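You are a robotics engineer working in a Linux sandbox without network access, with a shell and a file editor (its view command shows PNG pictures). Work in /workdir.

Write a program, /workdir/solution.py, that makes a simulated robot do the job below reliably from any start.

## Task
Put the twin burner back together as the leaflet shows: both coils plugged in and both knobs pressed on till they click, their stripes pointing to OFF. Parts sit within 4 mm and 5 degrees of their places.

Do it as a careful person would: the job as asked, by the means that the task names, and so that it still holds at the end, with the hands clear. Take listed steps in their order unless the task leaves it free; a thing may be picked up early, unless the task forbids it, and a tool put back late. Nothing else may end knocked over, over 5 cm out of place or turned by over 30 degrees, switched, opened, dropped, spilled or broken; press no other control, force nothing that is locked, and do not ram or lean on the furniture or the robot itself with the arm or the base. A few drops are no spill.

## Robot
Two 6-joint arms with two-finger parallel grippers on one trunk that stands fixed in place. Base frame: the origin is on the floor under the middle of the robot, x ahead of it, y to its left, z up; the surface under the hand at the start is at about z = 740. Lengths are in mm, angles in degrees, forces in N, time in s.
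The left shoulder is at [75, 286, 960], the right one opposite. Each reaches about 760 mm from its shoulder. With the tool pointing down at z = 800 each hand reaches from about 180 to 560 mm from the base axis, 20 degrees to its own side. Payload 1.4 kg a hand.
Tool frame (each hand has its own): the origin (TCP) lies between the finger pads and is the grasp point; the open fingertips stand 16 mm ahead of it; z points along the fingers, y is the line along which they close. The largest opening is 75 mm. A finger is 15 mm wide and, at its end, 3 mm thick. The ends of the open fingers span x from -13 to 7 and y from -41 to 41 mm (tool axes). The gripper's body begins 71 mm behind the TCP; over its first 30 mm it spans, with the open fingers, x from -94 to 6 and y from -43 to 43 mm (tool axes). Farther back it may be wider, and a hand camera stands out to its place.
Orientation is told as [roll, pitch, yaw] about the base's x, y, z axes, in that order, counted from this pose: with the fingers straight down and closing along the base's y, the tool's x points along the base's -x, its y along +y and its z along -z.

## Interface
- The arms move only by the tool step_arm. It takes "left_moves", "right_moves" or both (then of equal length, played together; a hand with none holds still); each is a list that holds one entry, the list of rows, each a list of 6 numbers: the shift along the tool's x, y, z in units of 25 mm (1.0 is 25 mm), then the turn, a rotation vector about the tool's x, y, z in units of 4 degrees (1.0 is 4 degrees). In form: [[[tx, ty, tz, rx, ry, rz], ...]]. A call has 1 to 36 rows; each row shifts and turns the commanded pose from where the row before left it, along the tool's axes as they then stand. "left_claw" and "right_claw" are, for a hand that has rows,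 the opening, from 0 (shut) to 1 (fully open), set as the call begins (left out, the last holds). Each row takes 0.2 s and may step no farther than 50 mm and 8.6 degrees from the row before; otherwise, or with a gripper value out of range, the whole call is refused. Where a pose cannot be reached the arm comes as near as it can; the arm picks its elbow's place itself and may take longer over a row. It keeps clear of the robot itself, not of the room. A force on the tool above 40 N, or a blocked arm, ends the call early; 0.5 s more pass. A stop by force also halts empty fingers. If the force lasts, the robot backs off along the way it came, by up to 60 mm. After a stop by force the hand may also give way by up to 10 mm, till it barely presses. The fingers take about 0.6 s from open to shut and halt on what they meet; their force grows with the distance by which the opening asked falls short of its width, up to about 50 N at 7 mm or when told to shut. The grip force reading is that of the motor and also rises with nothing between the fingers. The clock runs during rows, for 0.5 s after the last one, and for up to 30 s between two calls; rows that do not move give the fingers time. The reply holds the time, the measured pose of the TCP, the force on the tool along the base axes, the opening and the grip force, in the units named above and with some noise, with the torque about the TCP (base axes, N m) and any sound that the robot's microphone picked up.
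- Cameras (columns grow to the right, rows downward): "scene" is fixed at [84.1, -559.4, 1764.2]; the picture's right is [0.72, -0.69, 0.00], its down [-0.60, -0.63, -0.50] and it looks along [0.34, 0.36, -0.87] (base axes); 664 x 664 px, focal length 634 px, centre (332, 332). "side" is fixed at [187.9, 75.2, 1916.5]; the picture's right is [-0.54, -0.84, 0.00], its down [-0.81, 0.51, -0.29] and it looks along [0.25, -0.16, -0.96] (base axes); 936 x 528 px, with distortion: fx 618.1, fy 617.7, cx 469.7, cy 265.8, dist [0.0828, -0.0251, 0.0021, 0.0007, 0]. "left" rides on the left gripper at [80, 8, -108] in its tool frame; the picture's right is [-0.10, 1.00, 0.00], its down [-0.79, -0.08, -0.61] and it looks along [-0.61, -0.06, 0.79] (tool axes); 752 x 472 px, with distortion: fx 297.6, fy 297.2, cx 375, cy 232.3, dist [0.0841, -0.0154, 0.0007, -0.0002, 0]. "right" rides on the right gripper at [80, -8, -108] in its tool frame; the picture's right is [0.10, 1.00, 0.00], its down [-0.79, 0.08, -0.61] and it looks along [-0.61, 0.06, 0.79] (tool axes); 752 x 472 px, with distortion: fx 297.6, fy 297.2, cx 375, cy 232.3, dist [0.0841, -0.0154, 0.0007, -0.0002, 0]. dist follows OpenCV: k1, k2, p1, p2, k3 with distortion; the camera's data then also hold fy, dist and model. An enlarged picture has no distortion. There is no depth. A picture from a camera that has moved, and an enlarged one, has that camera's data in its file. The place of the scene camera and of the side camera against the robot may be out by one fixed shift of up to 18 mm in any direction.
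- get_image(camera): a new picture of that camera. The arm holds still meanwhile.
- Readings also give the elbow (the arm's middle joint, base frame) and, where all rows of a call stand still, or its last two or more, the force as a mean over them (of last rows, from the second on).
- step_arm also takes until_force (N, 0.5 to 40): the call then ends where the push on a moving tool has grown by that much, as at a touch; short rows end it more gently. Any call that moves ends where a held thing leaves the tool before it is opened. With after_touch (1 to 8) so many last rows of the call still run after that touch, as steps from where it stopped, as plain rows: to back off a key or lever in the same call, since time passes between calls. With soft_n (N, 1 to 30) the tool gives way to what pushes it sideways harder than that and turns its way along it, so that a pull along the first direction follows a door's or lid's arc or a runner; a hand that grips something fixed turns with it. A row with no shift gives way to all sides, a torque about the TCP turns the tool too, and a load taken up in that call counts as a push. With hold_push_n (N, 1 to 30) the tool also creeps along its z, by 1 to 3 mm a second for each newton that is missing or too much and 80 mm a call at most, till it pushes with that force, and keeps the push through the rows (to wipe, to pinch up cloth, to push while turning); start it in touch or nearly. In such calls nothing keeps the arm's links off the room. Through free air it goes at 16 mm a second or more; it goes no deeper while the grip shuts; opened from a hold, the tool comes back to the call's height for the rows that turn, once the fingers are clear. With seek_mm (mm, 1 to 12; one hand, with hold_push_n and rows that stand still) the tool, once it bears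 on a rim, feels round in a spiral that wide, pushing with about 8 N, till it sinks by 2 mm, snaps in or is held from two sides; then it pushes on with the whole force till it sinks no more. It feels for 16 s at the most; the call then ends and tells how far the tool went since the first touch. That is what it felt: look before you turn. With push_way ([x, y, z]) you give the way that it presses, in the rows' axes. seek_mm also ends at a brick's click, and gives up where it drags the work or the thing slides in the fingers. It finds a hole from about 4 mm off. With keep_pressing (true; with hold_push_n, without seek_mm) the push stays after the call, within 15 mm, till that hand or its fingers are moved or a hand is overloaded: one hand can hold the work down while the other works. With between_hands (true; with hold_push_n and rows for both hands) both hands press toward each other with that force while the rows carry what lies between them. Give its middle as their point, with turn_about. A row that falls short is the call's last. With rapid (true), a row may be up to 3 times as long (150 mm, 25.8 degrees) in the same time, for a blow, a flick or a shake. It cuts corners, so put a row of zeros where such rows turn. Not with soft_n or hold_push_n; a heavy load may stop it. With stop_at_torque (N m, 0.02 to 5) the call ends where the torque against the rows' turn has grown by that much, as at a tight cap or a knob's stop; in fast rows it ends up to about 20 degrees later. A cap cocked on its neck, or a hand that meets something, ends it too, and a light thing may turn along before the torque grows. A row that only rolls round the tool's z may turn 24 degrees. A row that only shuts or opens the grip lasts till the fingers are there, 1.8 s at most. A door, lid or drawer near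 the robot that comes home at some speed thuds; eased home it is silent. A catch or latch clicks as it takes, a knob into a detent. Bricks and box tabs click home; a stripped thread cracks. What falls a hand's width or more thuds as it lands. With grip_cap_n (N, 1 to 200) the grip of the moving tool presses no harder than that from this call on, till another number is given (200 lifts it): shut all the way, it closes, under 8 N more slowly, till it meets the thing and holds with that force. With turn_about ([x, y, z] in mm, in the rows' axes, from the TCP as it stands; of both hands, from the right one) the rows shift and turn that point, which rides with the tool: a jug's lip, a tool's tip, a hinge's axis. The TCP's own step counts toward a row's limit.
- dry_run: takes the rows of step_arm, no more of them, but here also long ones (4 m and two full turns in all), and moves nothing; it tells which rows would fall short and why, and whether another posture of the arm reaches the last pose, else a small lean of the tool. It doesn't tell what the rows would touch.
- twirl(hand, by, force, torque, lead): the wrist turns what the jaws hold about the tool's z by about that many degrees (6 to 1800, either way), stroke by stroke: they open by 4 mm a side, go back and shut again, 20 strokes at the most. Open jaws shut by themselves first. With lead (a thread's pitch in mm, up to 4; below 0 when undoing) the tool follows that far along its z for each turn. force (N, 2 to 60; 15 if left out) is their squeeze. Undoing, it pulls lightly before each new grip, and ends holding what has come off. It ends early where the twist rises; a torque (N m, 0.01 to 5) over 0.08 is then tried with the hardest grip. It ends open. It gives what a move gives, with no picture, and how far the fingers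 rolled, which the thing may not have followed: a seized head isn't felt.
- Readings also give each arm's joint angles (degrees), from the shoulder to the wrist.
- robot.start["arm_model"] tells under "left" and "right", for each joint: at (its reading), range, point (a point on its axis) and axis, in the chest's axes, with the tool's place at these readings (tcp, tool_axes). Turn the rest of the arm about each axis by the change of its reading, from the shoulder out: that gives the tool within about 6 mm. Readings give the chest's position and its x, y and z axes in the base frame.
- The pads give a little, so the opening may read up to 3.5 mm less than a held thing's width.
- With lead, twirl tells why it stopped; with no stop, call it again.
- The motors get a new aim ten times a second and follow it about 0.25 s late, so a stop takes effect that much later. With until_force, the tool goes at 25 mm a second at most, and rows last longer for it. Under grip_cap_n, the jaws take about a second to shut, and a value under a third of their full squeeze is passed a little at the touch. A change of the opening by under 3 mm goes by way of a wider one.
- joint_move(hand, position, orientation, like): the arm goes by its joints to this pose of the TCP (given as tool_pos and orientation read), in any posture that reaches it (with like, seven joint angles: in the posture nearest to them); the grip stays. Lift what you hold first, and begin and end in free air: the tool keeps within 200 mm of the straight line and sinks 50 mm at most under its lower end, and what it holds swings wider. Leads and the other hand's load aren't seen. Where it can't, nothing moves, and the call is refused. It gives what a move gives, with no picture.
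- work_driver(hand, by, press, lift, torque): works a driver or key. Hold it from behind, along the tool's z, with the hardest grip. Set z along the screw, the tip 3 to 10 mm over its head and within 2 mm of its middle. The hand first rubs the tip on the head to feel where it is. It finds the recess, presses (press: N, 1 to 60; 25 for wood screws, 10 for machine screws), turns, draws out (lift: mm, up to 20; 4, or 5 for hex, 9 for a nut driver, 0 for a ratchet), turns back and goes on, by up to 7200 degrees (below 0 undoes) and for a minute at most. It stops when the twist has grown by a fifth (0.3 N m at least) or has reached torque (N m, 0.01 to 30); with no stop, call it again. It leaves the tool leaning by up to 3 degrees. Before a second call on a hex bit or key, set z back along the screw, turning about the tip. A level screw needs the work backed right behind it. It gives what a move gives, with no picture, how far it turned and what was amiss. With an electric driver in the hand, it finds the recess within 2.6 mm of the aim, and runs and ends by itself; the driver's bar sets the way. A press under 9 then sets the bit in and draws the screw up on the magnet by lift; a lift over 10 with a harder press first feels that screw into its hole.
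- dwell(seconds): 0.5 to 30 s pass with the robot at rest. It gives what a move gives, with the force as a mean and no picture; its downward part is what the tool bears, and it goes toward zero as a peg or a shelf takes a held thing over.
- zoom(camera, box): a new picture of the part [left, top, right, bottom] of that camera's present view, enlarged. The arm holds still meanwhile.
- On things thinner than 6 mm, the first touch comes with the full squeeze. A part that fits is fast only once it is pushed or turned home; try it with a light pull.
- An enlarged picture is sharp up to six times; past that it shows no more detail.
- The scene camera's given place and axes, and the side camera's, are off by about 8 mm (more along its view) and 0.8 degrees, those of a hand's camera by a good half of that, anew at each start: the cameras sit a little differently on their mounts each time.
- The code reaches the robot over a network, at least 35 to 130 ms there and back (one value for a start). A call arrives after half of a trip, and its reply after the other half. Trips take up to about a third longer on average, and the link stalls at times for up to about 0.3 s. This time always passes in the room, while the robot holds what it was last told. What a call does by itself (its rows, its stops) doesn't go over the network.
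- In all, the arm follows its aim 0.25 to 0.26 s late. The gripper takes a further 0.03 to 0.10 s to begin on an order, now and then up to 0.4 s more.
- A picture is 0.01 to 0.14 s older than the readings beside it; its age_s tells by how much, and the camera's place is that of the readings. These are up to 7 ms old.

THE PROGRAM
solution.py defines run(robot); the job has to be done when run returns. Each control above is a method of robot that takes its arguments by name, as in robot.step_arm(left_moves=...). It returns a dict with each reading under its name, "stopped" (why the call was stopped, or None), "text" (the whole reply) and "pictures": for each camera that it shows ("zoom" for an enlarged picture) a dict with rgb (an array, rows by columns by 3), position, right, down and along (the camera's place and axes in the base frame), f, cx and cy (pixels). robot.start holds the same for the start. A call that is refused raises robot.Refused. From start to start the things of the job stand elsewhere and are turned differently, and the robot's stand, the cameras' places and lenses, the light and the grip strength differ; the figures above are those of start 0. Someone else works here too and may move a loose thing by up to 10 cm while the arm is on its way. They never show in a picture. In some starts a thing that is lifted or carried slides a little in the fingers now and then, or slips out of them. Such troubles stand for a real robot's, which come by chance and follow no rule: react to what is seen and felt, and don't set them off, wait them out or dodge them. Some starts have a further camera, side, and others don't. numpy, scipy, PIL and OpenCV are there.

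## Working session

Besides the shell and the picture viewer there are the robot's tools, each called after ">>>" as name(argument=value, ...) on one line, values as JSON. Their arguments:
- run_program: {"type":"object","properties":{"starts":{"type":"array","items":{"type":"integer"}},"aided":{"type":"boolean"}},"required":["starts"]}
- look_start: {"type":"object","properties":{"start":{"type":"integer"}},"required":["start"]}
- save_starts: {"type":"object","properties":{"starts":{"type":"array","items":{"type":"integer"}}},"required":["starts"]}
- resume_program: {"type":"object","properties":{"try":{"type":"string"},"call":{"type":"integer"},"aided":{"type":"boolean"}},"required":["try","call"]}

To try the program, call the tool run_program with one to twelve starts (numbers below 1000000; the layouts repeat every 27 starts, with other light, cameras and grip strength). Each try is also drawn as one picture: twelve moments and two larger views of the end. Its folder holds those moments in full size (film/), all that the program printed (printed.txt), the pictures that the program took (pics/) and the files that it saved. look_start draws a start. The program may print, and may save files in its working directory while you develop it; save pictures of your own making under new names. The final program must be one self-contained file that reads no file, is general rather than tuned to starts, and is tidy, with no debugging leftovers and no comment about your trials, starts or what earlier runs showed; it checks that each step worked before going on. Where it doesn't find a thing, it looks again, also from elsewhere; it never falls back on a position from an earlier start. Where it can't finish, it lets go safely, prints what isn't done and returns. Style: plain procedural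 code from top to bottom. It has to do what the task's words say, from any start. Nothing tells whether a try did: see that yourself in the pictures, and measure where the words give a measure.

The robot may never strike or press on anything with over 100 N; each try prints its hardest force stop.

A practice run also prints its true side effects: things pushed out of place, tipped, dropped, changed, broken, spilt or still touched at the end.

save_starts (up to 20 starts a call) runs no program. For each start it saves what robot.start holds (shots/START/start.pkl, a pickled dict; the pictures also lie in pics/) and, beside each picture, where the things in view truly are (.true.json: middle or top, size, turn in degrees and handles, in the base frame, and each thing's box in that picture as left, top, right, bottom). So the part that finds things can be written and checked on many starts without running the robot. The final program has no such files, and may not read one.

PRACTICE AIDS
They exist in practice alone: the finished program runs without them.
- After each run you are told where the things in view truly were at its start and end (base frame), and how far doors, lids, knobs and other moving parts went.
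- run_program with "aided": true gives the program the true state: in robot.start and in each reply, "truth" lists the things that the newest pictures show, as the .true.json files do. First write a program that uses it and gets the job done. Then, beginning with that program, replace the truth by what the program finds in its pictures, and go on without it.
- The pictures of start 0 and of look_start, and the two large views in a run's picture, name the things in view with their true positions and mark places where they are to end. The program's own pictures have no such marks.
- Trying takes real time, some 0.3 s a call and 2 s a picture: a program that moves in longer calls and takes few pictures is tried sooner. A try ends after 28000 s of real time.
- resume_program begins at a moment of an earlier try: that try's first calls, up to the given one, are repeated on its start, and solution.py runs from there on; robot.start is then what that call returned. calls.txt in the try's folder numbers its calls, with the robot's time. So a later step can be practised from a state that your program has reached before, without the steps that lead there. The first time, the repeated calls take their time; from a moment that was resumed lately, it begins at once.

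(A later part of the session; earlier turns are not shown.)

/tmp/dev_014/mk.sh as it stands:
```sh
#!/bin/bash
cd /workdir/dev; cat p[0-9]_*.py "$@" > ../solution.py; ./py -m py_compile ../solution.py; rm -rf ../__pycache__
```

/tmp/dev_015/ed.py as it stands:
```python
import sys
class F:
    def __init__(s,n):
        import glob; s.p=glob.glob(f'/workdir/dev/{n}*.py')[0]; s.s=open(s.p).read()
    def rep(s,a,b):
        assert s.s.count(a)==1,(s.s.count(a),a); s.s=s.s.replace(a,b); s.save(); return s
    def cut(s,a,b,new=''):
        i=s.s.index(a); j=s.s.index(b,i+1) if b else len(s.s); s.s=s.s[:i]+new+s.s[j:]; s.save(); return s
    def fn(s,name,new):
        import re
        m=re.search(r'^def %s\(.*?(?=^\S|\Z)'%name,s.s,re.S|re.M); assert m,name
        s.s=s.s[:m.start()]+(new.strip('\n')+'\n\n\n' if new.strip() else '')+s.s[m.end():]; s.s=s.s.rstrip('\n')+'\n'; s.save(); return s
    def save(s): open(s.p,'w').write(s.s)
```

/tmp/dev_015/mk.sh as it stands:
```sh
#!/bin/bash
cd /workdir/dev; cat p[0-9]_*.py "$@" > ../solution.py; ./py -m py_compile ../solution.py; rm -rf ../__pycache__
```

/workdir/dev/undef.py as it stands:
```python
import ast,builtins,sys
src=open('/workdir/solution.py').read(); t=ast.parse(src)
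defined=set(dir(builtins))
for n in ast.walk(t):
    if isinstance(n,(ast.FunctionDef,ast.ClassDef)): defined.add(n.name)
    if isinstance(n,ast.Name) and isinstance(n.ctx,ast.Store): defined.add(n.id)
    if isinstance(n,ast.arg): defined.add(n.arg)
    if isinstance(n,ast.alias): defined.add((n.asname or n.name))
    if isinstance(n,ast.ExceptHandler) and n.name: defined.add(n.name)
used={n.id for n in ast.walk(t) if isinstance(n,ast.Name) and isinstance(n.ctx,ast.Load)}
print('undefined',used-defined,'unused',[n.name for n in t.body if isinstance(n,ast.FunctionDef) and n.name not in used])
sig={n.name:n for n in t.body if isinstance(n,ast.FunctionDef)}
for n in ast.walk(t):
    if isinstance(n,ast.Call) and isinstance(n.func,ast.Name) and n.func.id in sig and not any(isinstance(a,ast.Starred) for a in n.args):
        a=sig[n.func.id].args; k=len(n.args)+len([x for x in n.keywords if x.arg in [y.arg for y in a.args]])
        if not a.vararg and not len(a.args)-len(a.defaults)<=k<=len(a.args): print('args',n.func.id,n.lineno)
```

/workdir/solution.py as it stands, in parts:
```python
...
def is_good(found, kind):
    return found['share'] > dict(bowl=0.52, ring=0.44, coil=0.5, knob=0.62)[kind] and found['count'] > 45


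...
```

```bash
cd /workdir/dev; ./py tl.py 017_start0 252 275 | cut -c1-200 | head -70; cat sv.py
```

```text
252   view 91 r f298
252     fit track_base 0.76 150 [349.2 -37.7 798.1] yaw 0.5 tilt 0.3 d [-3.8  0.9 -0.6  0.1  0.1  0.5]
253   view 92 r f639
253     fit find_laid 0.87 329 [ 349.5 -138.1  807.5] yaw 0.5 tilt 0.6 d [ 0.3  0.4  1.   0.3 -0.  -0. ]
253 MSG inspect coil -1 0.9 [-0.7  0.4  1.   0.3 -0.  -0. ]
253 STATE n6 [349.2  -37.67 798.13] 0.5378581546281649
254 380 play swing r [ 288.9 -400.9  958.7] err [-1.1 -0.9 -1.3 -0.1  0.4 -0.1]
255     {'left_claw': 0.0} w 0.2 F [-12.88, 8.6, -4.72]  []
255 384 play swing l [488.1  47.2 946.3] err [ 1.1 -2.1 -1.  -0.4 -0.2  0.3]
256   view 93 l f298
257   view 94 l f1506
257     fit measure 0.95 86 [546.2 -38.3 744.8] yaw 88.0 tilt 1.1 d [ 2.7 -2.9 -5.2  0.7  0.8 -2. ]
257     fit measure 0.70 63 [546.3 -38.4 744.5] yaw -92.1 tilt 1.1 d [ 3.  -2.9 -5.3  0.5  1.  -2.1]
257     fit measure 0.95 86 [546.2 -38.3 744.8] yaw 87.9 tilt 1.0 d [ 2.9 -2.8 -4.9  0.8  0.7 12.9]
258 394 play swing l [289.6 399.9 959.9] err [-0.4 -0.1 -0.1  0.1  0.3 -0.2]
259     {'right_claw': 0.0} w 0.0 F [-10.35, 5.65, -3.37]  []
259 396 play swing r [ 402.9 -464.9  930.4] err [-1.6 -0.7 -2.3  0.1  0.4 -0.2]
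260   view 95 r f298
260 MSG spot skirt 0 [ 416.8 -477.4  748. ] [ 416.8 -462.4  748. ]
261     {'right_claw': 0.6933333333333334} w 52.3 F [-11.9, -6.1, -0.7]  []
261 400 play swing r [536.5 -41.8 852.8] err [-0.9  1.5 -0.7  0.3 -0.1  0.3]
262     {'right_claw': 0.6933333333333334} w 52.3 F [-1.02, 0.2, 3.16]  []
262 402 play glide r [541.3 -42.8 804.2] err [-0.2 -1.6 -3.  -0.  -0.1 -0.2]
263   view 96 r f1006
263     fit measure 0.12 11 [541.9 -23.2 752.4] yaw 83.7 tilt 4.4 d [-0.8  0.5  0.1  3.7 -0.2 -4.2]
263 MSG FAIL knob the knob is not where it was seen
266     {'right_claw': 0.884} w 66.3 F [-6.93, -3.13, 1.96]  []
267 408 play glide r [539.4 -44.8 836.3] err [-1.3 -1.4 -0.3 -0.3  0.6 -0. ]
268 408 play glide r [539.5 -45.  859.5] err [ 4.1  2.   6.   0.7 -1.2 -0. ]
269     {'right_claw': 0.0} w 0.0 F [1.68, -0.1, -4.0]  []
269 410 play swing r [500.5 -55.2 880.2] err [-2.8 -1.1 -4.  -0.3  0.9 -0. ]
270   view 97 r f1502
270     fit measure 0.09 8 [549.4 -32.4 751.4] yaw -104.3 tilt 1.2 d [ 0.4  0.3  0.1 -0.4 -1.2  0.7]
270     fit measure 0.10 9 [548.  -32.2 750.4] yaw -121.7 tilt 1.7 d [-0.1  0.3 -0.   1.7 -0.1 -1.7]
270     fit measure 0.08 7 [548.2 -32.5 750.4] yaw -91.9 tilt 2.5 d [ 0.1  0.5  0.4  1.7  1.9 -1.9]
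271   view 98 r f298
272   view 99 r f1481
272     fit measure 0.99 70 [590.7  31.9 751.5] yaw 101.2 tilt 0.4 d [-0.4 -0.5  0.2 -0.4 -0.1 -3.8]
272     fit measure 0.99 70 [590.8  31.9 751.5] yaw 101.1 tilt 0.4 d [ 0.5 -0.9  0.8 -0.4 -0.1 11.1]
272     fit measure 0.83 48 [590.7  31.9 751.5] yaw -78.6 tilt 0.4 d [-0.4 -0.7  0.2 -0.3  0.2 -3.6]
273 423 play swing r [ 289.  -404.1  961.2] err [-1.  -4.1  1.2 -0.9  0.5  0.1]
274     {'left_claw': 0.0} w 0.2 F [-11.47, 0.16, -3.42]  []
274 426 play swing l [389.3 318.9 933.6] err [-1.9 -1.1 -0.7 -0.3  0.3  0.2]
275   view 100 l f298
275 MSG spot skirt 0 [396.7 328.  748. ] [381.7 313.  748. ]
from T import *
# sv.py run id,id,... [cols] [scale]
run=sys.argv[1]; ids=[int(x) for x in sys.argv[2].split(',')]; cols=int(sys.argv[3]) if len(sys.argv)>3 else 2; sc=float(sys.argv[4]) if len(sys.argv)>4 else 0.85
L=log(run); ims=[]
for i in ids:
    d=[d for t,d in L if t=='view' and d['view']['id']==i][0]
    rgb=cv2.imdecode(d['png'],cv2.IMREAD_COLOR); im=(255*(rgb[...,::-1]/255)**.7).astype(np.uint8); s=sc*752/im.shape[1]
    im=cv2.resize(im,None,fx=s,fy=s,interpolation=cv2.INTER_AREA if s<1 else cv2.INTER_CUBIC)
    if 'raw' not in sys.argv:
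      for t,f in L:
        if t=='fit':
            for j,u,h in f['U']:
                if j==i:
                    for p,k in zip(u,h): cv2.circle(im,tuple(int(x) for x in np.clip((p+.5)*s-.5,-5e3,5e3)*16),20,[(0,0,255),(0,255,0),(255,128,0)][k],-1,cv2.LINE_AA,4)
    cv2.putText(im,'%d c%d'%(i,d['call']),(4,16),0,.55,(0,255,255),2); ims.append(im)
h=max(i.shape[0] for i in ims); w=max(i.shape[1] for i in ims); M=np.zeros((h*((len(ims)+cols-1)//cols),w*cols,3),np.uint8)
for k,im in enumerate(ims): M[k//cols*h:k//cols*h+im.shape[0],k%cols*w:k%cols*w+im.shape[1]]=im
cv2.imwrite('/tmp/v.png',M)
```

```bash
cd /workdir/dev; ./py tl.py 017_start5 340 360 | cut -c1-200 | head -50; ./py tl.py 017_start5 143 150 | cut -c1-200; ./py sv.py 017_start5 114,115,116,117 2 0.8
```

```text
340     {'left_claw': 0.62} w 46.8 F [-3.02, -1.07, 2.09]  []
341 510 play glide l [462.2 395.4 800.6] err [ 1.   0.2 -2.4 -0.   0.1 -0.1]
342 511 play glide l [464.3 395.9 851.8] err [ 2.2  0.5 -1.7  0.2 -0.9 -0. ]
343     {'left_claw': 0.0} w 0.0 F [-13.08, -4.72, -2.27]  []
343 516 play swing l [461.  388.1 885.5] err [-0.1 -0.6  2.5  0.1  0.1 -0.1]
344   view 114 l f1445
344     fit measure 0.82 69 [457.6 393.9 747. ] yaw -66.7 tilt 0.6 d [ 0.6  0.  -0.7  0.2  0.6 -6.7]
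344     fit measure 0.82 69 [457.6 393.9 747. ] yaw -66.8 tilt 0.6 d [-0.1 -0.1 -1.2  0.2  0.6  8.2]
344     fit measure 0.60 50 [458.  394.  746.3] yaw 120.6 tilt 4.2 d [ 0.7 -0.  -1.6  2.5 -3.4  0.5]
345     {'left_claw': 0.32} w 24.1 F [9.8, 2.9, -0.9]  []
345 520 play swing l [453.4 396.5 851.4] err [-3.4  0.5 -2.1 -0.   1.1  0.4]
346     {'left_claw': 0.32} w 24.1 F [0.82, 0.9, 3.55]  []
346 522 play glide l [453.1 395.1 817.8] err [-3.7 -1.  -0.2 -0.3  0.5 -0.2]
347   view 115 l f1141
347     fit measure 0.54 48 [463.6 390.2 747.6] yaw -66.7 tilt 1.9 d [ 0.6 -1.6 -2.2  1.4 -1.5 -0.1]
347 MSG FAIL knob the knob is not where it was seen
349     {'left_claw': 0.508} w 37.7 F [-1.44, 0.74, 3.07]  []
350 527 play glide l [452.5 394.  850.8] err [-0.4 -0.7 -1.2 -0.   0.1 -0.1]
352     {'left_claw': 0.0} w 0.0 F [-12.77, -3.95, -2.14]  []
352 532 play swing l [461.9 385.2 881.4] err [ 0.3 -1.6 -0.6  0.1  0.1 -0.1]
353   view 116 l f1437
353     fit measure 0.82 69 [457.9 393.7 747.2] yaw -66.5 tilt 0.5 d [ 0.3 -0.1  0.3  0.1  0.5 -6.5]
353     fit measure 0.82 69 [457.9 393.7 747.2] yaw -66.6 tilt 0.6 d [-0.5 -0.1 -0.3  0.2  0.5  8.4]
353     fit measure 0.64 53 [458.3 393.9 746.6] yaw 120.7 tilt 5.6 d [ 0.5 -0.2 -0.6  3.2 -4.6  0.7]
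354     {'left_claw': 0.32} w 24.1 F [11.9, 2.2, -0.8]  []
354 537 play swing l [455.2 394.5 852.2] err [-2.  -1.4 -1.3 -0.   0.8  0.7]
355     {'left_claw': 0.32} w 24.1 F [0.78, -0.48, 3.25]  []
355 538 play glide l [454.4 396.3 814.6] err [-2.8  0.4 -3.7 -0.   0.6  0.1]
356   view 117 l f1134
356     fit measure 0.67 61 [462.7 392.4 746. ] yaw -66.6 tilt 2.2 d [ 0.2 -1.4 -2.2  2.  -0.2 -0.1]
357 541 play glide l [460.9 392.9 787.4] err [-0.9 -0.8 -0.7 -0.3  0.3 -0.2]
358   view 118 l f1498
358     fit measure 0.74 61 [463.4 390.5 746.3] yaw -67.1 tilt 2.0 d [ 0.8 -1.9  0.3 -0.2  0.3 -0.5]
359 543 play glide l [461.1 392.6 775. ] err [-1.6  0.7  2.6  0.1  0.   0.4]
360 544 play settle l [461.5 392.  774.2] err [-0.9  0.1  1.7 -0.   0.5  0.2]
143   view 52 r f442
143     fit measure 0.89 76 [ 537.  -377.4  765. ] yaw 0.2 tilt 3.5 d [-0.8  0.7  0.3 -0.3 -0.1 -0. ]
143 MSG hold ring 0.9 1.1 [ 0.3  1.  -0.2  0.3  0.1 -0. ] w 16.3
144 237 play glide r [ 499.6 -313.8  856.5] err [ 3.6  0.3 -0.4  0.  -0.8  0.1]
145 240 play swing r [330.6  19.9 854.4] err [-2.   0.8 -2.6 -0.2  0.6  0.6]
146 241 play glide r [331.5  16.6 840.5] err [-1.1 -2.4 -3.7 -0.3  0.3 -0.3]
147   view 53 r f298
147     fit measure 0.84 71 [350.3 -57.1 826.8] yaw -18.2 tilt 0.7 d [-0.   0.1  0.1 -0.2 -0.  -0. ]
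147 MSG hold ring 0.8 0.2 [ 0.   0.1 -0.1  0.2  0.   0. ] w 16.3
147     fit track_base 0.33 41 [358.2  45.4 798.1] yaw -2.8 tilt 0.1 d [ 0.3 -0.9  0.2  0.1 -0.2  0.2]
147     fit track_base 0.62 76 [362.1  44.9 798.1] yaw -2.7 tilt 0.1 d [ 0.3  0.6  0.2  0.2 -0.2  0.3]
147 MSG base not seen 0.3 41
147 MSG FAIL ring the burner is not where it was seen
150 245 play glide r [331.4  15.2 845.6] err [ 0.2 -1.  -2.3 -0.  -0.3 -0.1]
```

View /tmp/v.png

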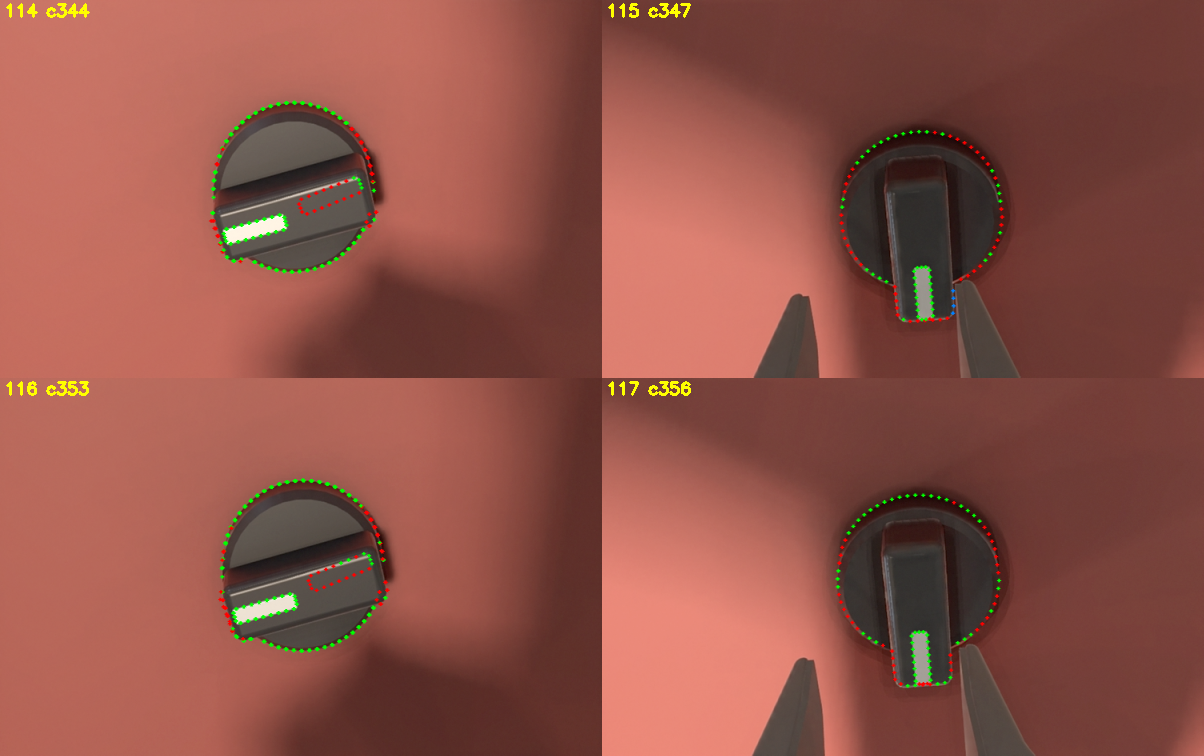

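```bash
cd /workdir/dev; ./py - <<'E'
from ed import F
F('p4').rep("""dict(bowl=0.52, ring=0.44, coil=0.5, knob=0.62)[kind] and found['count'] > 45""","""dict(bowl=0.52, ring=0.44, coil=0.5, knob=0.5)[kind] and found['count'] > 42""")
F('p4').rep("""    return found['pose'] if is_good(found, kind) else None
""","""    look_alike = kind == 'knob' and found['share'] < 0.62
    return found['pose'] if is_good(found, kind) and not look_alike else None
""")
F('p5').rep("max(0.62, found['share'] + 0.1)","max(0.55, found['share'] + 0.1)")
F('p6').rep("('skirt', 12, np.inf), ('pinch', 0, np.inf), ('pinch', 8, np.inf)]","('pinch', 0, np.inf), ('pinch', 7, np.inf), ('pinch', 14, np.inf)]")
E
./mk.sh d0_log.py; ./py undef.py; grep -n "look_alike\|pinch', 7" ../solution.py
```

```text
undefined set() unused ['truth_of']
992:    look_alike = kind == 'knob' and found['share'] < 0.62
993:    return found['pose'] if is_good(found, kind) and not look_alike else None
1277:                    knob=[('skirt', 0, 95), ('skirt', 6, 125), ('pinch', 0, np.inf), ('pinch', 7, np.inf), ('pinch', 14, np.inf)])
```

>>> run_program(starts=[28,2,3,4,6,7,8,10,11,12,13,14], aided=true)

```text
start 28: the program ran to its end; ended at 1089 s after 654 calls; force stops 0; side effects: none; picture: runs/019_start28/film.png
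truly, at the start (base frame, mm): twin burner base middle [364.0, -96.0, 775.0], turned -92.0 degrees; drip bowl middle [337.0, 263.0, 759.0], turned -12.0 degrees; trim ring middle [567.0, 333.0, 752.0], turned 78.0 degrees; drip bowl middle [319.0, -479.0, 759.0], turned 59.0 degrees; trim ring middle [651.0, -504.0, 751.0], turned 8.0 degrees; heating coil middle [646.0, 37.0, 755.0], turned -90.0 degrees; heat knob middle [490.0, -431.0, 759.0], turned -58.0 degrees; heating coil middle [646.0, -217.0, 755.0], turned -90.0 degrees; heat knob middle [728.0, -72.0, 759.0], turned 110.0 degrees; red cutting board middle [470.0, 273.0, 744.0], turned -88.0 degrees; green cutting board middle [478.0, -454.0, 744.0], turned -95.0 degrees
truly, at the end (base frame, mm): twin burner base middle [364.0, -96.0, 775.0], turned -92.0 degrees; drip bowl middle [367.0, 4.0, 789.0], turned -17.0 degrees; trim ring middle [368.0, 4.0, 802.0], turned 80.0 degrees; drip bowl middle [360.0, -197.0, 789.0], turned 101.0 degrees; trim ring middle [361.0, -196.0, 802.0], turned -14.0 degrees; heating coil middle [382.0, 4.0, 814.0], turned -92.0 degrees; heat knob middle [274.0, -124.0, 810.0], turned -93.0 degrees; heating coil middle [376.0, -196.0, 814.0], turned -92.0 degrees; heat knob middle [754.0, -70.0, 757.0], turned 77.0 degrees; green cutting board middle [478.0, -454.0, 744.0], turned -95.0 degrees; red cutting board middle [470.0, 274.0, 744.0], turned -88.0 degrees
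knob the fingers missed the knob 278
knob no knob was found within reach 373
knob no knob was found within reach 419
knob no knob was found within reach 465
knob no knob was found within reach 511
knob no knob was found within reach 557
knob no knob was found within reach 603
knob no knob was found within reach 650
Not done: left knob (no knob was found within reach).

start 2: the program ran to its end; ended at 642 s after 433 calls; force stops 0; side effects: none; picture: runs/019_start2/film.png
truly, at the start (base frame, mm): twin burner base middle [357.0, 10.0, 775.0], turned -90.0 degrees; drip bowl middle [250.0, 419.0, 759.0], turned 158.0 degrees; trim ring middle [501.0, 447.0, 752.0], turned 155.0 degrees; drip bowl middle [271.0, -387.0, 759.0], turned -113.0 degrees; trim ring middle [555.0, -429.0, 751.0], turned -110.0 degrees; heating coil middle [596.0, 137.0, 755.0], turned -90.0 degrees; heat knob middle [565.0, 29.0, 759.0], turned 41.0 degrees; heating coil middle [596.0, -117.0, 755.0], turned -90.0 degrees; heat knob middle [671.0, 34.0, 759.0], turned -5.0 degrees; green cutting board middle [425.0, -344.0, 744.0], turned -95.0 degrees; red cutting board middle [399.0, 349.0, 744.0], turned -90.0 degrees; yellow cutting board middle [600.0, 10.0, 744.0], turned -90.0 degrees
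truly, at the end (base frame, mm): twin burner base middle [357.0, 10.0, 775.0], turned -90.0 degrees; drip bowl middle [357.0, 111.0, 789.0], turned 113.0 degrees; trim ring middle [357.0, 112.0, 802.0], turned 140.0 degrees; drip bowl middle [357.0, -91.0, 789.0], turned -69.0 degrees; trim ring middle [357.0, -92.0, 802.0], turned -127.0 degrees; heating coil middle [372.0, 110.0, 814.0], turned -90.0 degrees; heat knob middle [268.0, 41.0, 810.0], turned -89.0 degrees; heating coil middle [372.0, -90.0, 814.0], turned -90.0 degrees; heat knob middle [268.0, -21.0, 810.0], turned -89.0 degrees; red cutting board middle [400.0, 349.0, 744.0], turned -90.0 degrees; green cutting board middle [425.0, -344.0, 744.0], turned -95.0 degrees; grater crank middle [506.0, -595.0, 752.0], turned 162.0 degrees; grater housing middle [620.0, -610.0, 816.0], turned -90.0 degrees
knob the knob is not where it was seen 349
The burner is together.

start 3: the program ran to its end; ended at 626 s after 434 calls; force stops 0; side effects: none; picture: runs/019_start3/film.png
truly, at the start (base frame, mm): twin burner base middle [357.0, 60.0, 775.0], turned -90.0 degrees; drip bowl middle [281.0, 498.0, 759.0], turned 118.0 degrees; trim ring middle [595.0, 414.0, 752.0], turned 73.0 degrees; drip bowl middle [256.0, -358.0, 759.0], turned -87.0 degrees; trim ring middle [520.0, -270.0, 752.0], turned 6.0 degrees; heating coil middle [596.0, 187.0, 755.0], turned -90.0 degrees; heat knob middle [545.0, 74.0, 759.0], turned 0.0 degrees; heating coil middle [596.0, -67.0, 755.0], turned -90.0 degrees; heat knob middle [598.0, 45.0, 759.0], turned 132.0 degrees; green cutting board middle [408.0, -281.0, 744.0], turned -92.0 degrees; grater crank middle [506.0, -545.0, 752.0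], turned 162.0 degrees; grater housing middle [620.0, -560.0, 816.0], turned -90.0 degrees
truly, at the end (base frame, mm): twin burner base middle [357.0, 60.0, 775.0], turned -90.0 degrees; drip bowl middle [356.0, 161.0, 789.0], turned 62.0 degrees; trim ring middle [356.0, 161.0, 802.0], turned 105.0 degrees; drip bowl middle [356.0, -41.0, 789.0], turned -54.0 degrees; trim ring middle [357.0, -42.0, 802.0], turned 23.0 degrees; heating coil middle [372.0, 160.0, 814.0], turned -90.0 degrees; heat knob middle [268.0, 91.0, 810.0], turned -89.0 degrees; heating coil middle [372.0, -40.0, 814.0], turned -90.0 degrees; heat knob middle [268.0, 29.0, 810.0], turned -91.0 degrees; red cutting board middle [437.0, 423.0, 744.0], turned -96.0 degrees; green cutting board middle [408.0, -280.0, 744.0], turned -92.0 degrees; grater crank middle [506.0, -545.0, 752.0], turned 162.0 degrees; grater housing middle [620.0, -560.0, 816.0], turned -90.0 degrees
coil a move was cut short: stopped in row 2 (left hand): the held thing left the tool; the comm 179
knob the knob is not where it was seen 299
knob the knob is not where it was seen 360
The burner is together.

start 4: the program ran to its end; ended at 596 s after 392 calls; force stops 0; side effects: none; picture: runs/019_start4/film.png
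truly, at the start (base frame, mm): twin burner base middle [357.0, 60.0, 775.0], turned -90.0 degrees; drip bowl middle [272.0, 490.0, 759.0], turned 90.0 degrees; trim ring middle [528.0, 485.0, 752.0], turned -13.0 degrees; drip bowl middle [322.0, -316.0, 759.0], turned -95.0 degrees; trim ring middle [536.0, -381.0, 752.0], turned -30.0 degrees; heating coil middle [596.0, 187.0, 755.0], turned -90.0 degrees; heat knob middle [538.0, 58.0, 759.0], turned 145.0 degrees; heating coil middle [596.0, -67.0, 755.0], turned -90.0 degrees; heat knob middle [671.0, -205.0, 751.0], turned -77.0 degrees; green cutting board middle [416.0, -295.0, 744.0], turned -94.0 degrees; red cutting board middle [414.0, 413.0, 744.0], turned -90.0 degrees; yellow cutting board middle [600.0, 60.0, 744.0], turned -90.0 degrees
truly, at the end (base frame, mm): twin burner base middle [357.0, 60.0, 775.0], turned -90.0 degrees; drip bowl middle [357.0, 160.0, 789.0], turned 34.0 degrees; trim ring middle [357.0, 160.0, 802.0], turned -87.0 degrees; drip bowl middle [357.0, -41.0, 789.0], turned -83.0 degrees; trim ring middle [357.0, -41.0, 802.0], turned -44.0 degrees; heating coil middle [372.0, 160.0, 814.0], turned -90.0 degrees; heat knob middle [268.0, 91.0, 810.0], turned -90.0 degrees; heating coil middle [372.0, -40.0, 814.0], turned -90.0 degrees; heat knob middle [268.0, 29.0, 810.0], turned -91.0 degrees; red cutting board middle [414.0, 414.0, 744.0], turned -90.0 degrees; green cutting board middle [416.0, -295.0, 744.0], turned -94.0 degrees; grater crank middle [506.0, -545.0, 752.0], turned 162.0 degrees; grater housing middle [620.0, -560.0, 816.0], turned -90.0 degrees
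knob the knob is not where it was seen 244
The burner is together.

start 6: the program ran to its end; ended at 783 s after 535 calls; force stops 12, the hardest at 44 N; side effects: none; picture: runs/019_start6/film.png
truly, at the start (base frame, mm): twin burner base middle [307.0, -40.0, 775.0], turned -90.0 degrees; drip bowl middle [244.0, 379.0, 759.0], turned -9.0 degrees; trim ring middle [521.0, 355.0, 752.0], turned 18.0 degrees; drip bowl middle [261.0, -406.0, 759.0], turned -95.0 degrees; trim ring middle [464.0, -462.0, 752.0], turned -110.0 degrees; heating coil middle [546.0, 87.0, 755.0], turned -90.0 degrees; heat knob middle [491.0, -52.0, 759.0], turned -4.0 degrees; heating coil middle [546.0, -167.0, 755.0], turned -90.0 degrees; heat knob middle [546.0, -47.0, 759.0], turned 106.0 degrees; red cutting board middle [384.0, 297.0, 744.0], turned -94.0 degrees; yellow cutting board middle [550.0, -40.0, 744.0], turned -90.0 degrees; green cutting board middle [365.0, -416.0, 744.0], turned -95.0 degrees
truly, at the end (base frame, mm): twin burner base middle [397.0, -51.0, 775.0], turned -70.0 degrees; drip bowl middle [361.0, 42.0, 789.0], turned -47.0 degrees; trim ring middle [361.0, 41.0, 802.0], turned 12.0 degrees; drip bowl middle [429.0, -145.0, 789.0], turned -30.0 degrees; trim ring middle [428.0, -145.0, 802.0], turned -55.0 degrees; heating coil middle [373.0, 48.0, 813.0], turned -71.0 degrees; heat knob middle [559.0, -25.0, 759.0], turned 9.0 degrees; heating coil middle [466.0, -183.0, 813.0], turned -54.0 degrees; heat knob middle [611.0, -9.0, 759.0], turned 118.0 degrees; green cutting board middle [365.0, -416.0, 744.0], turned -95.0 degrees; red cutting board middle [383.0, 310.0, 744.0], turned -90.0 degrees; grater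 crank middle [456.0, -645.0, 752.0], turned 162.0 degrees; grater housing middle [570.0, -660.0, 816.0], turned -90.0 degrees
coil the coil did not snap in 411
coil a move was cut short: stopped in row 36 (right hand): the force on the tool passed its lim 420
coil a move was cut short: stopped in row 7 (right hand): the force on the tool passed its limi 426
coil a move was cut short: stopped in row 34 (right hand): the force on the tool passed its lim 436
coil a move was cut short: stopped in row 35 (right hand): the force on the tool passed its lim 446
coil a move was cut short: stopped in row 33 (right hand): the force on the tool passed its lim 456
coil a move was cut short: stopped in row 33 (right hand): the force on the tool passed its lim 466
a move was cut short: stopped in row 34 (right hand): the force on the tool passed its lim 476
a move was cut short: stopped in row 34 (right hand): the force on the tool passed its lim 486
a move was cut short: stopped in row 35 (right hand): the force on the tool passed its lim 496
a move was cut short: stopped in row 33 (right hand): the force on the tool passed its lim 506
a move was cut short: stopped in row 33 (right hand): the force on the tool passed its lim 516
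Not done: right coil, left knob, right knob (a move was cut short: stopped in row 33 (right hand): the force on the tool passed its limit at 43 N (the readings are from after the stop); the commanded pose is now the measured one).

start 7: the program ran to its end; ended at 520 s after 354 calls; force stops 0; side effects: none; picture: runs/019_start7/film.png
truly, at the start (base frame, mm): twin burner base middle [357.0, -90.0, 775.0], turned -90.0 degrees; drip bowl middle [345.0, 281.0, 759.0], turned 84.0 degrees; trim ring middle [547.0, 330.0, 751.0], turned -7.0 degrees; drip bowl middle [319.0, -464.0, 759.0], turned 24.0 degrees; trim ring middle [592.0, -474.0, 751.0], turned 115.0 degrees; heating coil middle [596.0, 37.0, 755.0], turned -90.0 degrees; heat knob middle [528.0, -76.0, 759.0], turned -34.0 degrees; heating coil middle [596.0, -217.0, 755.0], turned -90.0 degrees; heat knob middle [593.0, -104.0, 759.0], turned -115.0 degrees; red cutting board middle [420.0, 243.0, 744.0], turned -89.0 degrees; green cutting board middle [402.0, -442.0, 744.0], turned -92.0 degrees; yellow cutting board middle [600.0, -90.0, 744.0], turned -90.0 degrees
truly, at the end (base frame, mm): twin burner base middle [357.0, -90.0, 775.0], turned -90.0 degrees; drip bowl middle [356.0, 11.0, 789.0], turned 68.0 degrees; trim ring middle [357.0, 11.0, 802.0], turned 7.0 degrees; drip bowl middle [356.0, -189.0, 789.0], turned 68.0 degrees; trim ring middle [357.0, -188.0, 802.0], turned -128.0 degrees; heating coil middle [372.0, 10.0, 814.0], turned -90.0 degrees; heat knob middle [268.0, -121.0, 810.0], turned -91.0 degrees; heating coil middle [372.0, -190.0, 814.0], turned -90.0 degrees; heat knob middle [268.0, -59.0, 810.0], turned -91.0 degrees; green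 cutting board middle [403.0, -444.0, 744.0], turned -91.0 degrees; red cutting board middle [420.0, 243.0, 744.0], turned -89.0 degrees; grater crank middle [506.0, -695.0, 752.0], turned 162.0 degrees
The burner is together.

start 8: the program ran to its end; ended at 596 s after 401 calls; force stops 0; side effects: none; picture: runs/019_start8/film.png
truly, at the start (base frame, mm): twin burner base middle [357.0, -40.0, 775.0], turned -90.0 degrees; drip bowl middle [286.0, 370.0, 759.0], turned -59.0 degrees; trim ring middle [533.0, 389.0, 752.0], turned -35.0 degrees; drip bowl middle [293.0, -417.0, 759.0], turned -21.0 degrees; trim ring middle [590.0, -433.0, 750.0], turned -73.0 degrees; heating coil middle [596.0, 87.0, 755.0], turned -90.0 degrees; heat knob middle [574.0, -59.0, 759.0], turned -150.0 degrees; heating coil middle [596.0, -167.0, 755.0], turned -90.0 degrees; heat knob middle [677.0, -30.0, 759.0], turned 87.0 degrees; green cutting board middle [432.0, -368.0, 744.0], turned -90.0 degrees; red cutting board middle [408.0, 316.0, 744.0], turned -90.0 degrees; yellow cutting board middle [600.0, -40.0, 744.0], turned -90.0 degrees
truly, at the end (base frame, mm): twin burner base middle [357.0, -40.0, 775.0], turned -90.0 degrees; drip bowl middle [356.0, 61.0, 789.0], turned -87.0 degrees; trim ring middle [357.0, 62.0, 802.0], turned -32.0 degrees; drip bowl middle [356.0, -141.0, 789.0], turned 24.0 degrees; trim ring middle [357.0, -141.0, 802.0], turned -115.0 degrees; heating coil middle [372.0, 60.0, 814.0], turned -90.0 degrees; heat knob middle [268.0, -71.0, 810.0], turned -93.0 degrees; heating coil middle [372.0, -140.0, 814.0], turned -90.0 degrees; heat knob middle [268.0, -9.0, 810.0], turned -89.0 degrees; red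 cutting board middle [408.0, 316.0, 744.0], turned -90.0 degrees; green cutting board middle [432.0, -368.0, 744.0], turned -90.0 degrees; grater crank middle [506.0, -645.0, 752.0], turned 162.0 degrees
bowl the bowl is not where it was seen 34
The burner is together.

start 10: the program ran to its end; ended at 1088 s after 725 calls; force stops 0; side effects: none; picture: runs/019_start10/film.png
truly, at the start (base frame, mm): twin burner base middle [357.0, 60.0, 775.0], turned -90.0 degrees; drip bowl middle [273.0, 420.0, 759.0], turned 102.0 degrees; trim ring middle [509.0, 495.0, 752.0], turned -98.0 degrees; drip bowl middle [278.0, -325.0, 759.0], turned -149.0 degrees; trim ring middle [563.0, -370.0, 751.0], turned 72.0 degrees; heating coil middle [596.0, 187.0, 755.0], turned -90.0 degrees; heat knob middle [602.0, 76.0, 759.0], turned -71.0 degrees; heating coil middle [596.0, -67.0, 755.0], turned -90.0 degrees; heat knob middle [620.0, -234.0, 757.0], turned 170.0 degrees; red cutting board middle [403.0, 405.0, 744.0], turned -92.0 degrees; green cutting board middle [410.0, -313.0, 744.0], turned -93.0 degrees; grater crank middle [506.0, -545.0, 752.0], turned 162.0 degrees; grater housing middle [620.0, -560.0, 816.0], turned -90.0 degrees
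truly, at the end (base frame, mm): twin burner base middle [357.0, 60.0, 775.0], turned -90.0 degrees; drip bowl middle [356.0, 160.0, 789.0], turned 56.0 degrees; trim ring middle [357.0, 160.0, 802.0], turned -98.0 degrees; drip bowl middle [357.0, -41.0, 789.0], turned -132.0 degrees; trim ring middle [358.0, -41.0, 802.0], turned 44.0 degrees; heating coil middle [372.0, 160.0, 814.0], turned -90.0 degrees; heat knob middle [268.0, 91.0, 810.0], turned -91.0 degrees; heating coil middle [372.0, -40.0, 814.0], turned -90.0 degrees; heat knob middle [268.0, 29.0, 810.0], turned -91.0 degrees; red cutting board middle [404.0, 406.0, 744.0], turned -92.0 degrees; green cutting board middle [410.0, -312.0, 744.0], turned -93.0 degrees; grater crank middle [506.0, -545.0, 752.0], turned 162.0 degrees; grater housing middle [620.0, -560.0, 816.0], turned -90.0 degrees
coil the coil did not snap in 342
knob the knob is not where it was seen 472
knob the knob is not where it was seen 522
knob a pose is out of reach 554
knob the fingers missed the knob 589
knob a pose is out of reach 611
knob the knob is not where it was seen 640
The burner is together.

start 11: the program ran to its end; ended at 556 s after 366 calls; force stops 0; side effects: none; picture: runs/019_start11/film.png
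truly, at the start (base frame, mm): twin burner base middle [307.0, 60.0, 775.0], turned -90.0 degrees; drip bowl middle [211.0, 469.0, 759.0], turned 88.0 degrees; trim ring middle [494.0, 429.0, 752.0], turned -70.0 degrees; drip bowl middle [231.0, -376.0, 759.0], turned -126.0 degrees; trim ring middle [456.0, -291.0, 752.0], turned -89.0 degrees; heating coil middle [546.0, 187.0, 755.0], turned -90.0 degrees; heat knob middle [603.0, -223.0, 751.0], turned 11.0 degrees; heating coil middle [546.0, -67.0, 755.0], turned -90.0 degrees; heat knob middle [595.0, 60.0, 759.0], turned -55.0 degrees; red cutting board middle [375.0, 399.0, 744.0], turned -91.0 degrees; green cutting board middle [363.0, -293.0, 744.0], turned -89.0 degrees; yellow cutting board middle [550.0, 60.0, 744.0], turned -90.0 degrees
truly, at the end (base frame, mm): twin burner base middle [307.0, 60.0, 775.0], turned -90.0 degrees; drip bowl middle [306.0, 160.0, 789.0], turned 29.0 degrees; trim ring middle [307.0, 161.0, 802.0], turned -98.0 degrees; drip bowl middle [306.0, -39.0, 789.0], turned -82.0 degrees; trim ring middle [306.0, -39.0, 802.0], turned -68.0 degrees; heating coil middle [322.0, 160.0, 814.0], turned -90.0 degrees; heat knob middle [218.0, 29.0, 810.0], turned -89.0 degrees; heating coil middle [322.0, -40.0, 814.0], turned -90.0 degrees; heat knob middle [218.0, 91.0, 810.0], turned -91.0 degrees; red cutting board middle [378.0, 402.0, 744.0], turned -92.0 degrees; green cutting board middle [363.0, -292.0, 744.0], turned -89.0 degrees; grater crank middle [456.0, -545.0, 752.0], turned 162.0 degrees; grater housing middle [570.0, -560.0, 816.0], turned -90.0 degrees
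The burner is together.

start 12: the program ran to its end; ended at 581 s after 386 calls; force stops 0; side effects: none; picture: runs/019_start12/film.png
truly, at the start (base frame, mm): twin burner base middle [357.0, 60.0, 775.0], turned -90.0 degrees; drip bowl middle [270.0, 488.0, 759.0], turned -134.0 degrees; trim ring middle [516.0, 425.0, 752.0], turned -83.0 degrees; drip bowl middle [258.0, -282.0, 759.0], turned 57.0 degrees; trim ring middle [467.0, -369.0, 752.0], turned -179.0 degrees; heating coil middle [596.0, 187.0, 755.0], turned -90.0 degrees; heat knob middle [560.0, 66.0, 759.0], turned 21.0 degrees; heating coil middle [596.0, -67.0, 755.0], turned -90.0 degrees; heat knob middle [667.0, 46.0, 759.0], turned 102.0 degrees; green cutting board middle [420.0, -283.0, 744.0], turned -91.0 degrees; red cutting board middle [423.0, 414.0, 744.0], turned -83.0 degrees; yellow cutting board middle [600.0, 60.0, 744.0], turned -90.0 degrees
truly, at the end (base frame, mm): twin burner base middle [357.0, 60.0, 775.0], turned -90.0 degrees; drip bowl middle [356.0, 159.0, 789.0], turned -146.0 degrees; trim ring middle [355.0, 159.0, 802.0], turned -127.0 degrees; drip bowl middle [356.0, -39.0, 789.0], turned 56.0 degrees; trim ring middle [356.0, -39.0, 802.0], turned -147.0 degrees; heating coil middle [372.0, 160.0, 814.0], turned -90.0 degrees; heat knob middle [268.0, 91.0, 810.0], turned -91.0 degrees; heating coil middle [372.0, -40.0, 814.0], turned -90.0 degrees; heat knob middle [268.0, 29.0, 810.0], turned -91.0 degrees; red cutting board middle [425.0, 414.0, 744.0], turned -83.0 degrees; green cutting board middle [420.0, -283.0, 744.0], turned -91.0 degrees; grater crank middle [506.0, -545.0, 752.0], turned 162.0 degrees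; grater housing middle [620.0, -560.0, 816.0], turned -90.0 degrees
coil the coil is not where it was seen 154
The burner is together.

start 13: the program ran to its end; ended at 592 s after 400 calls; force stops 0; side effects: none; picture: runs/019_start13/film.png
truly, at the start (base frame, mm): twin burner base middle [357.0, -40.0, 775.0], turned -90.0 degrees; drip bowl middle [308.0, 402.0, 759.0], turned 172.0 degrees; trim ring middle [578.0, 382.0, 751.0], turned -68.0 degrees; drip bowl middle [309.0, -444.0, 759.0], turned -74.0 degrees; trim ring middle [587.0, -466.0, 751.0], turned 85.0 degrees; heating coil middle [596.0, 87.0, 755.0], turned -90.0 degrees; heat knob middle [519.0, -40.0, 759.0], turned -28.0 degrees; heating coil middle [596.0, -167.0, 755.0], turned -90.0 degrees; heat knob middle [594.0, -66.0, 759.0], turned 4.0 degrees; green cutting board middle [433.0, -402.0, 744.0], turned -95.0 degrees; red cutting board middle [435.0, 311.0, 744.0], turned -90.0 degrees; yellow cutting board middle [600.0, -40.0, 744.0], turned -90.0 degrees
truly, at the end (base frame, mm): twin burner base middle [357.0, -40.0, 775.0], turned -90.0 degrees; drip bowl middle [357.0, 61.0, 789.0], turned 128.0 degrees; trim ring middle [357.0, 62.0, 802.0], turned -38.0 degrees; drip bowl middle [356.0, -140.0, 789.0], turned -29.0 degrees; trim ring middle [357.0, -140.0, 802.0], turned -157.0 degrees; heating coil middle [371.0, 60.0, 813.0], turned -90.0 degrees; heat knob middle [268.0, -71.0, 810.0], turned -91.0 degrees; heating coil middle [372.0, -140.0, 814.0], turned -90.0 degrees; heat knob middle [268.0, -9.0, 810.0], turned -89.0 degrees; green cutting board middle [433.0, -402.0, 744.0], turned -95.0 degrees; red cutting board middle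 [435.0, 311.0, 744.0], turned -90.0 degrees; grater crank middle [506.0, -645.0, 752.0], turned 162.0 degrees
knob a pose is out of reach 344
The burner is together.

start 14: the program ran to its end; ended at 626 s after 401 calls; force stops 0; side effects: none; picture: runs/019_start14/film.png
truly, at the start (base frame, mm): twin burner base middle [357.0, -40.0, 775.0], turned -90.0 degrees; drip bowl middle [304.0, 378.0, 759.0], turned 151.0 degrees; trim ring middle [582.0, 327.0, 752.0], turned 122.0 degrees; drip bowl middle [277.0, -450.0, 759.0], turned -59.0 degrees; trim ring middle [598.0, -416.0, 752.0], turned -131.0 degrees; heating coil middle [596.0, 87.0, 755.0], turned -90.0 degrees; heat knob middle [562.0, -16.0, 759.0], turned -6.0 degrees; heating coil middle [596.0, -167.0, 755.0], turned -90.0 degrees; heat knob middle [678.0, -50.0, 759.0], turned -99.0 degrees; red cutting board middle [430.0, 285.0, 744.0], turned -90.0 degrees; green cutting board middle [428.0, -386.0, 744.0], turned -94.0 degrees
truly, at the end (base frame, mm): twin burner base middle [357.0, -40.0, 775.0], turned -90.0 degrees; drip bowl middle [357.0, 61.0, 789.0], turned 121.0 degrees; trim ring middle [358.0, 61.0, 802.0], turned 152.0 degrees; drip bowl middle [356.0, -141.0, 789.0], turned -15.0 degrees; trim ring middle [356.0, -142.0, 802.0], turned -41.0 degrees; heating coil middle [372.0, 60.0, 814.0], turned -90.0 degrees; heat knob middle [268.0, -71.0, 810.0], turned -89.0 degrees; heating coil middle [372.0, -140.0, 814.0], turned -90.0 degrees; heat knob middle [268.0, -9.0, 810.0], turned -89.0 degrees; green cutting board middle [430.0, -388.0, 744.0], turned -93.0 degrees; red cutting board middle [430.0, 285.0, 744.0], turned -90.0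 degrees; grater crank middle [506.0, -645.0, 752.0], turned 162.0 degrees; grater housing middle [620.0, -660.0, 816.0], turned -90.0 degrees
The burner is together.
```

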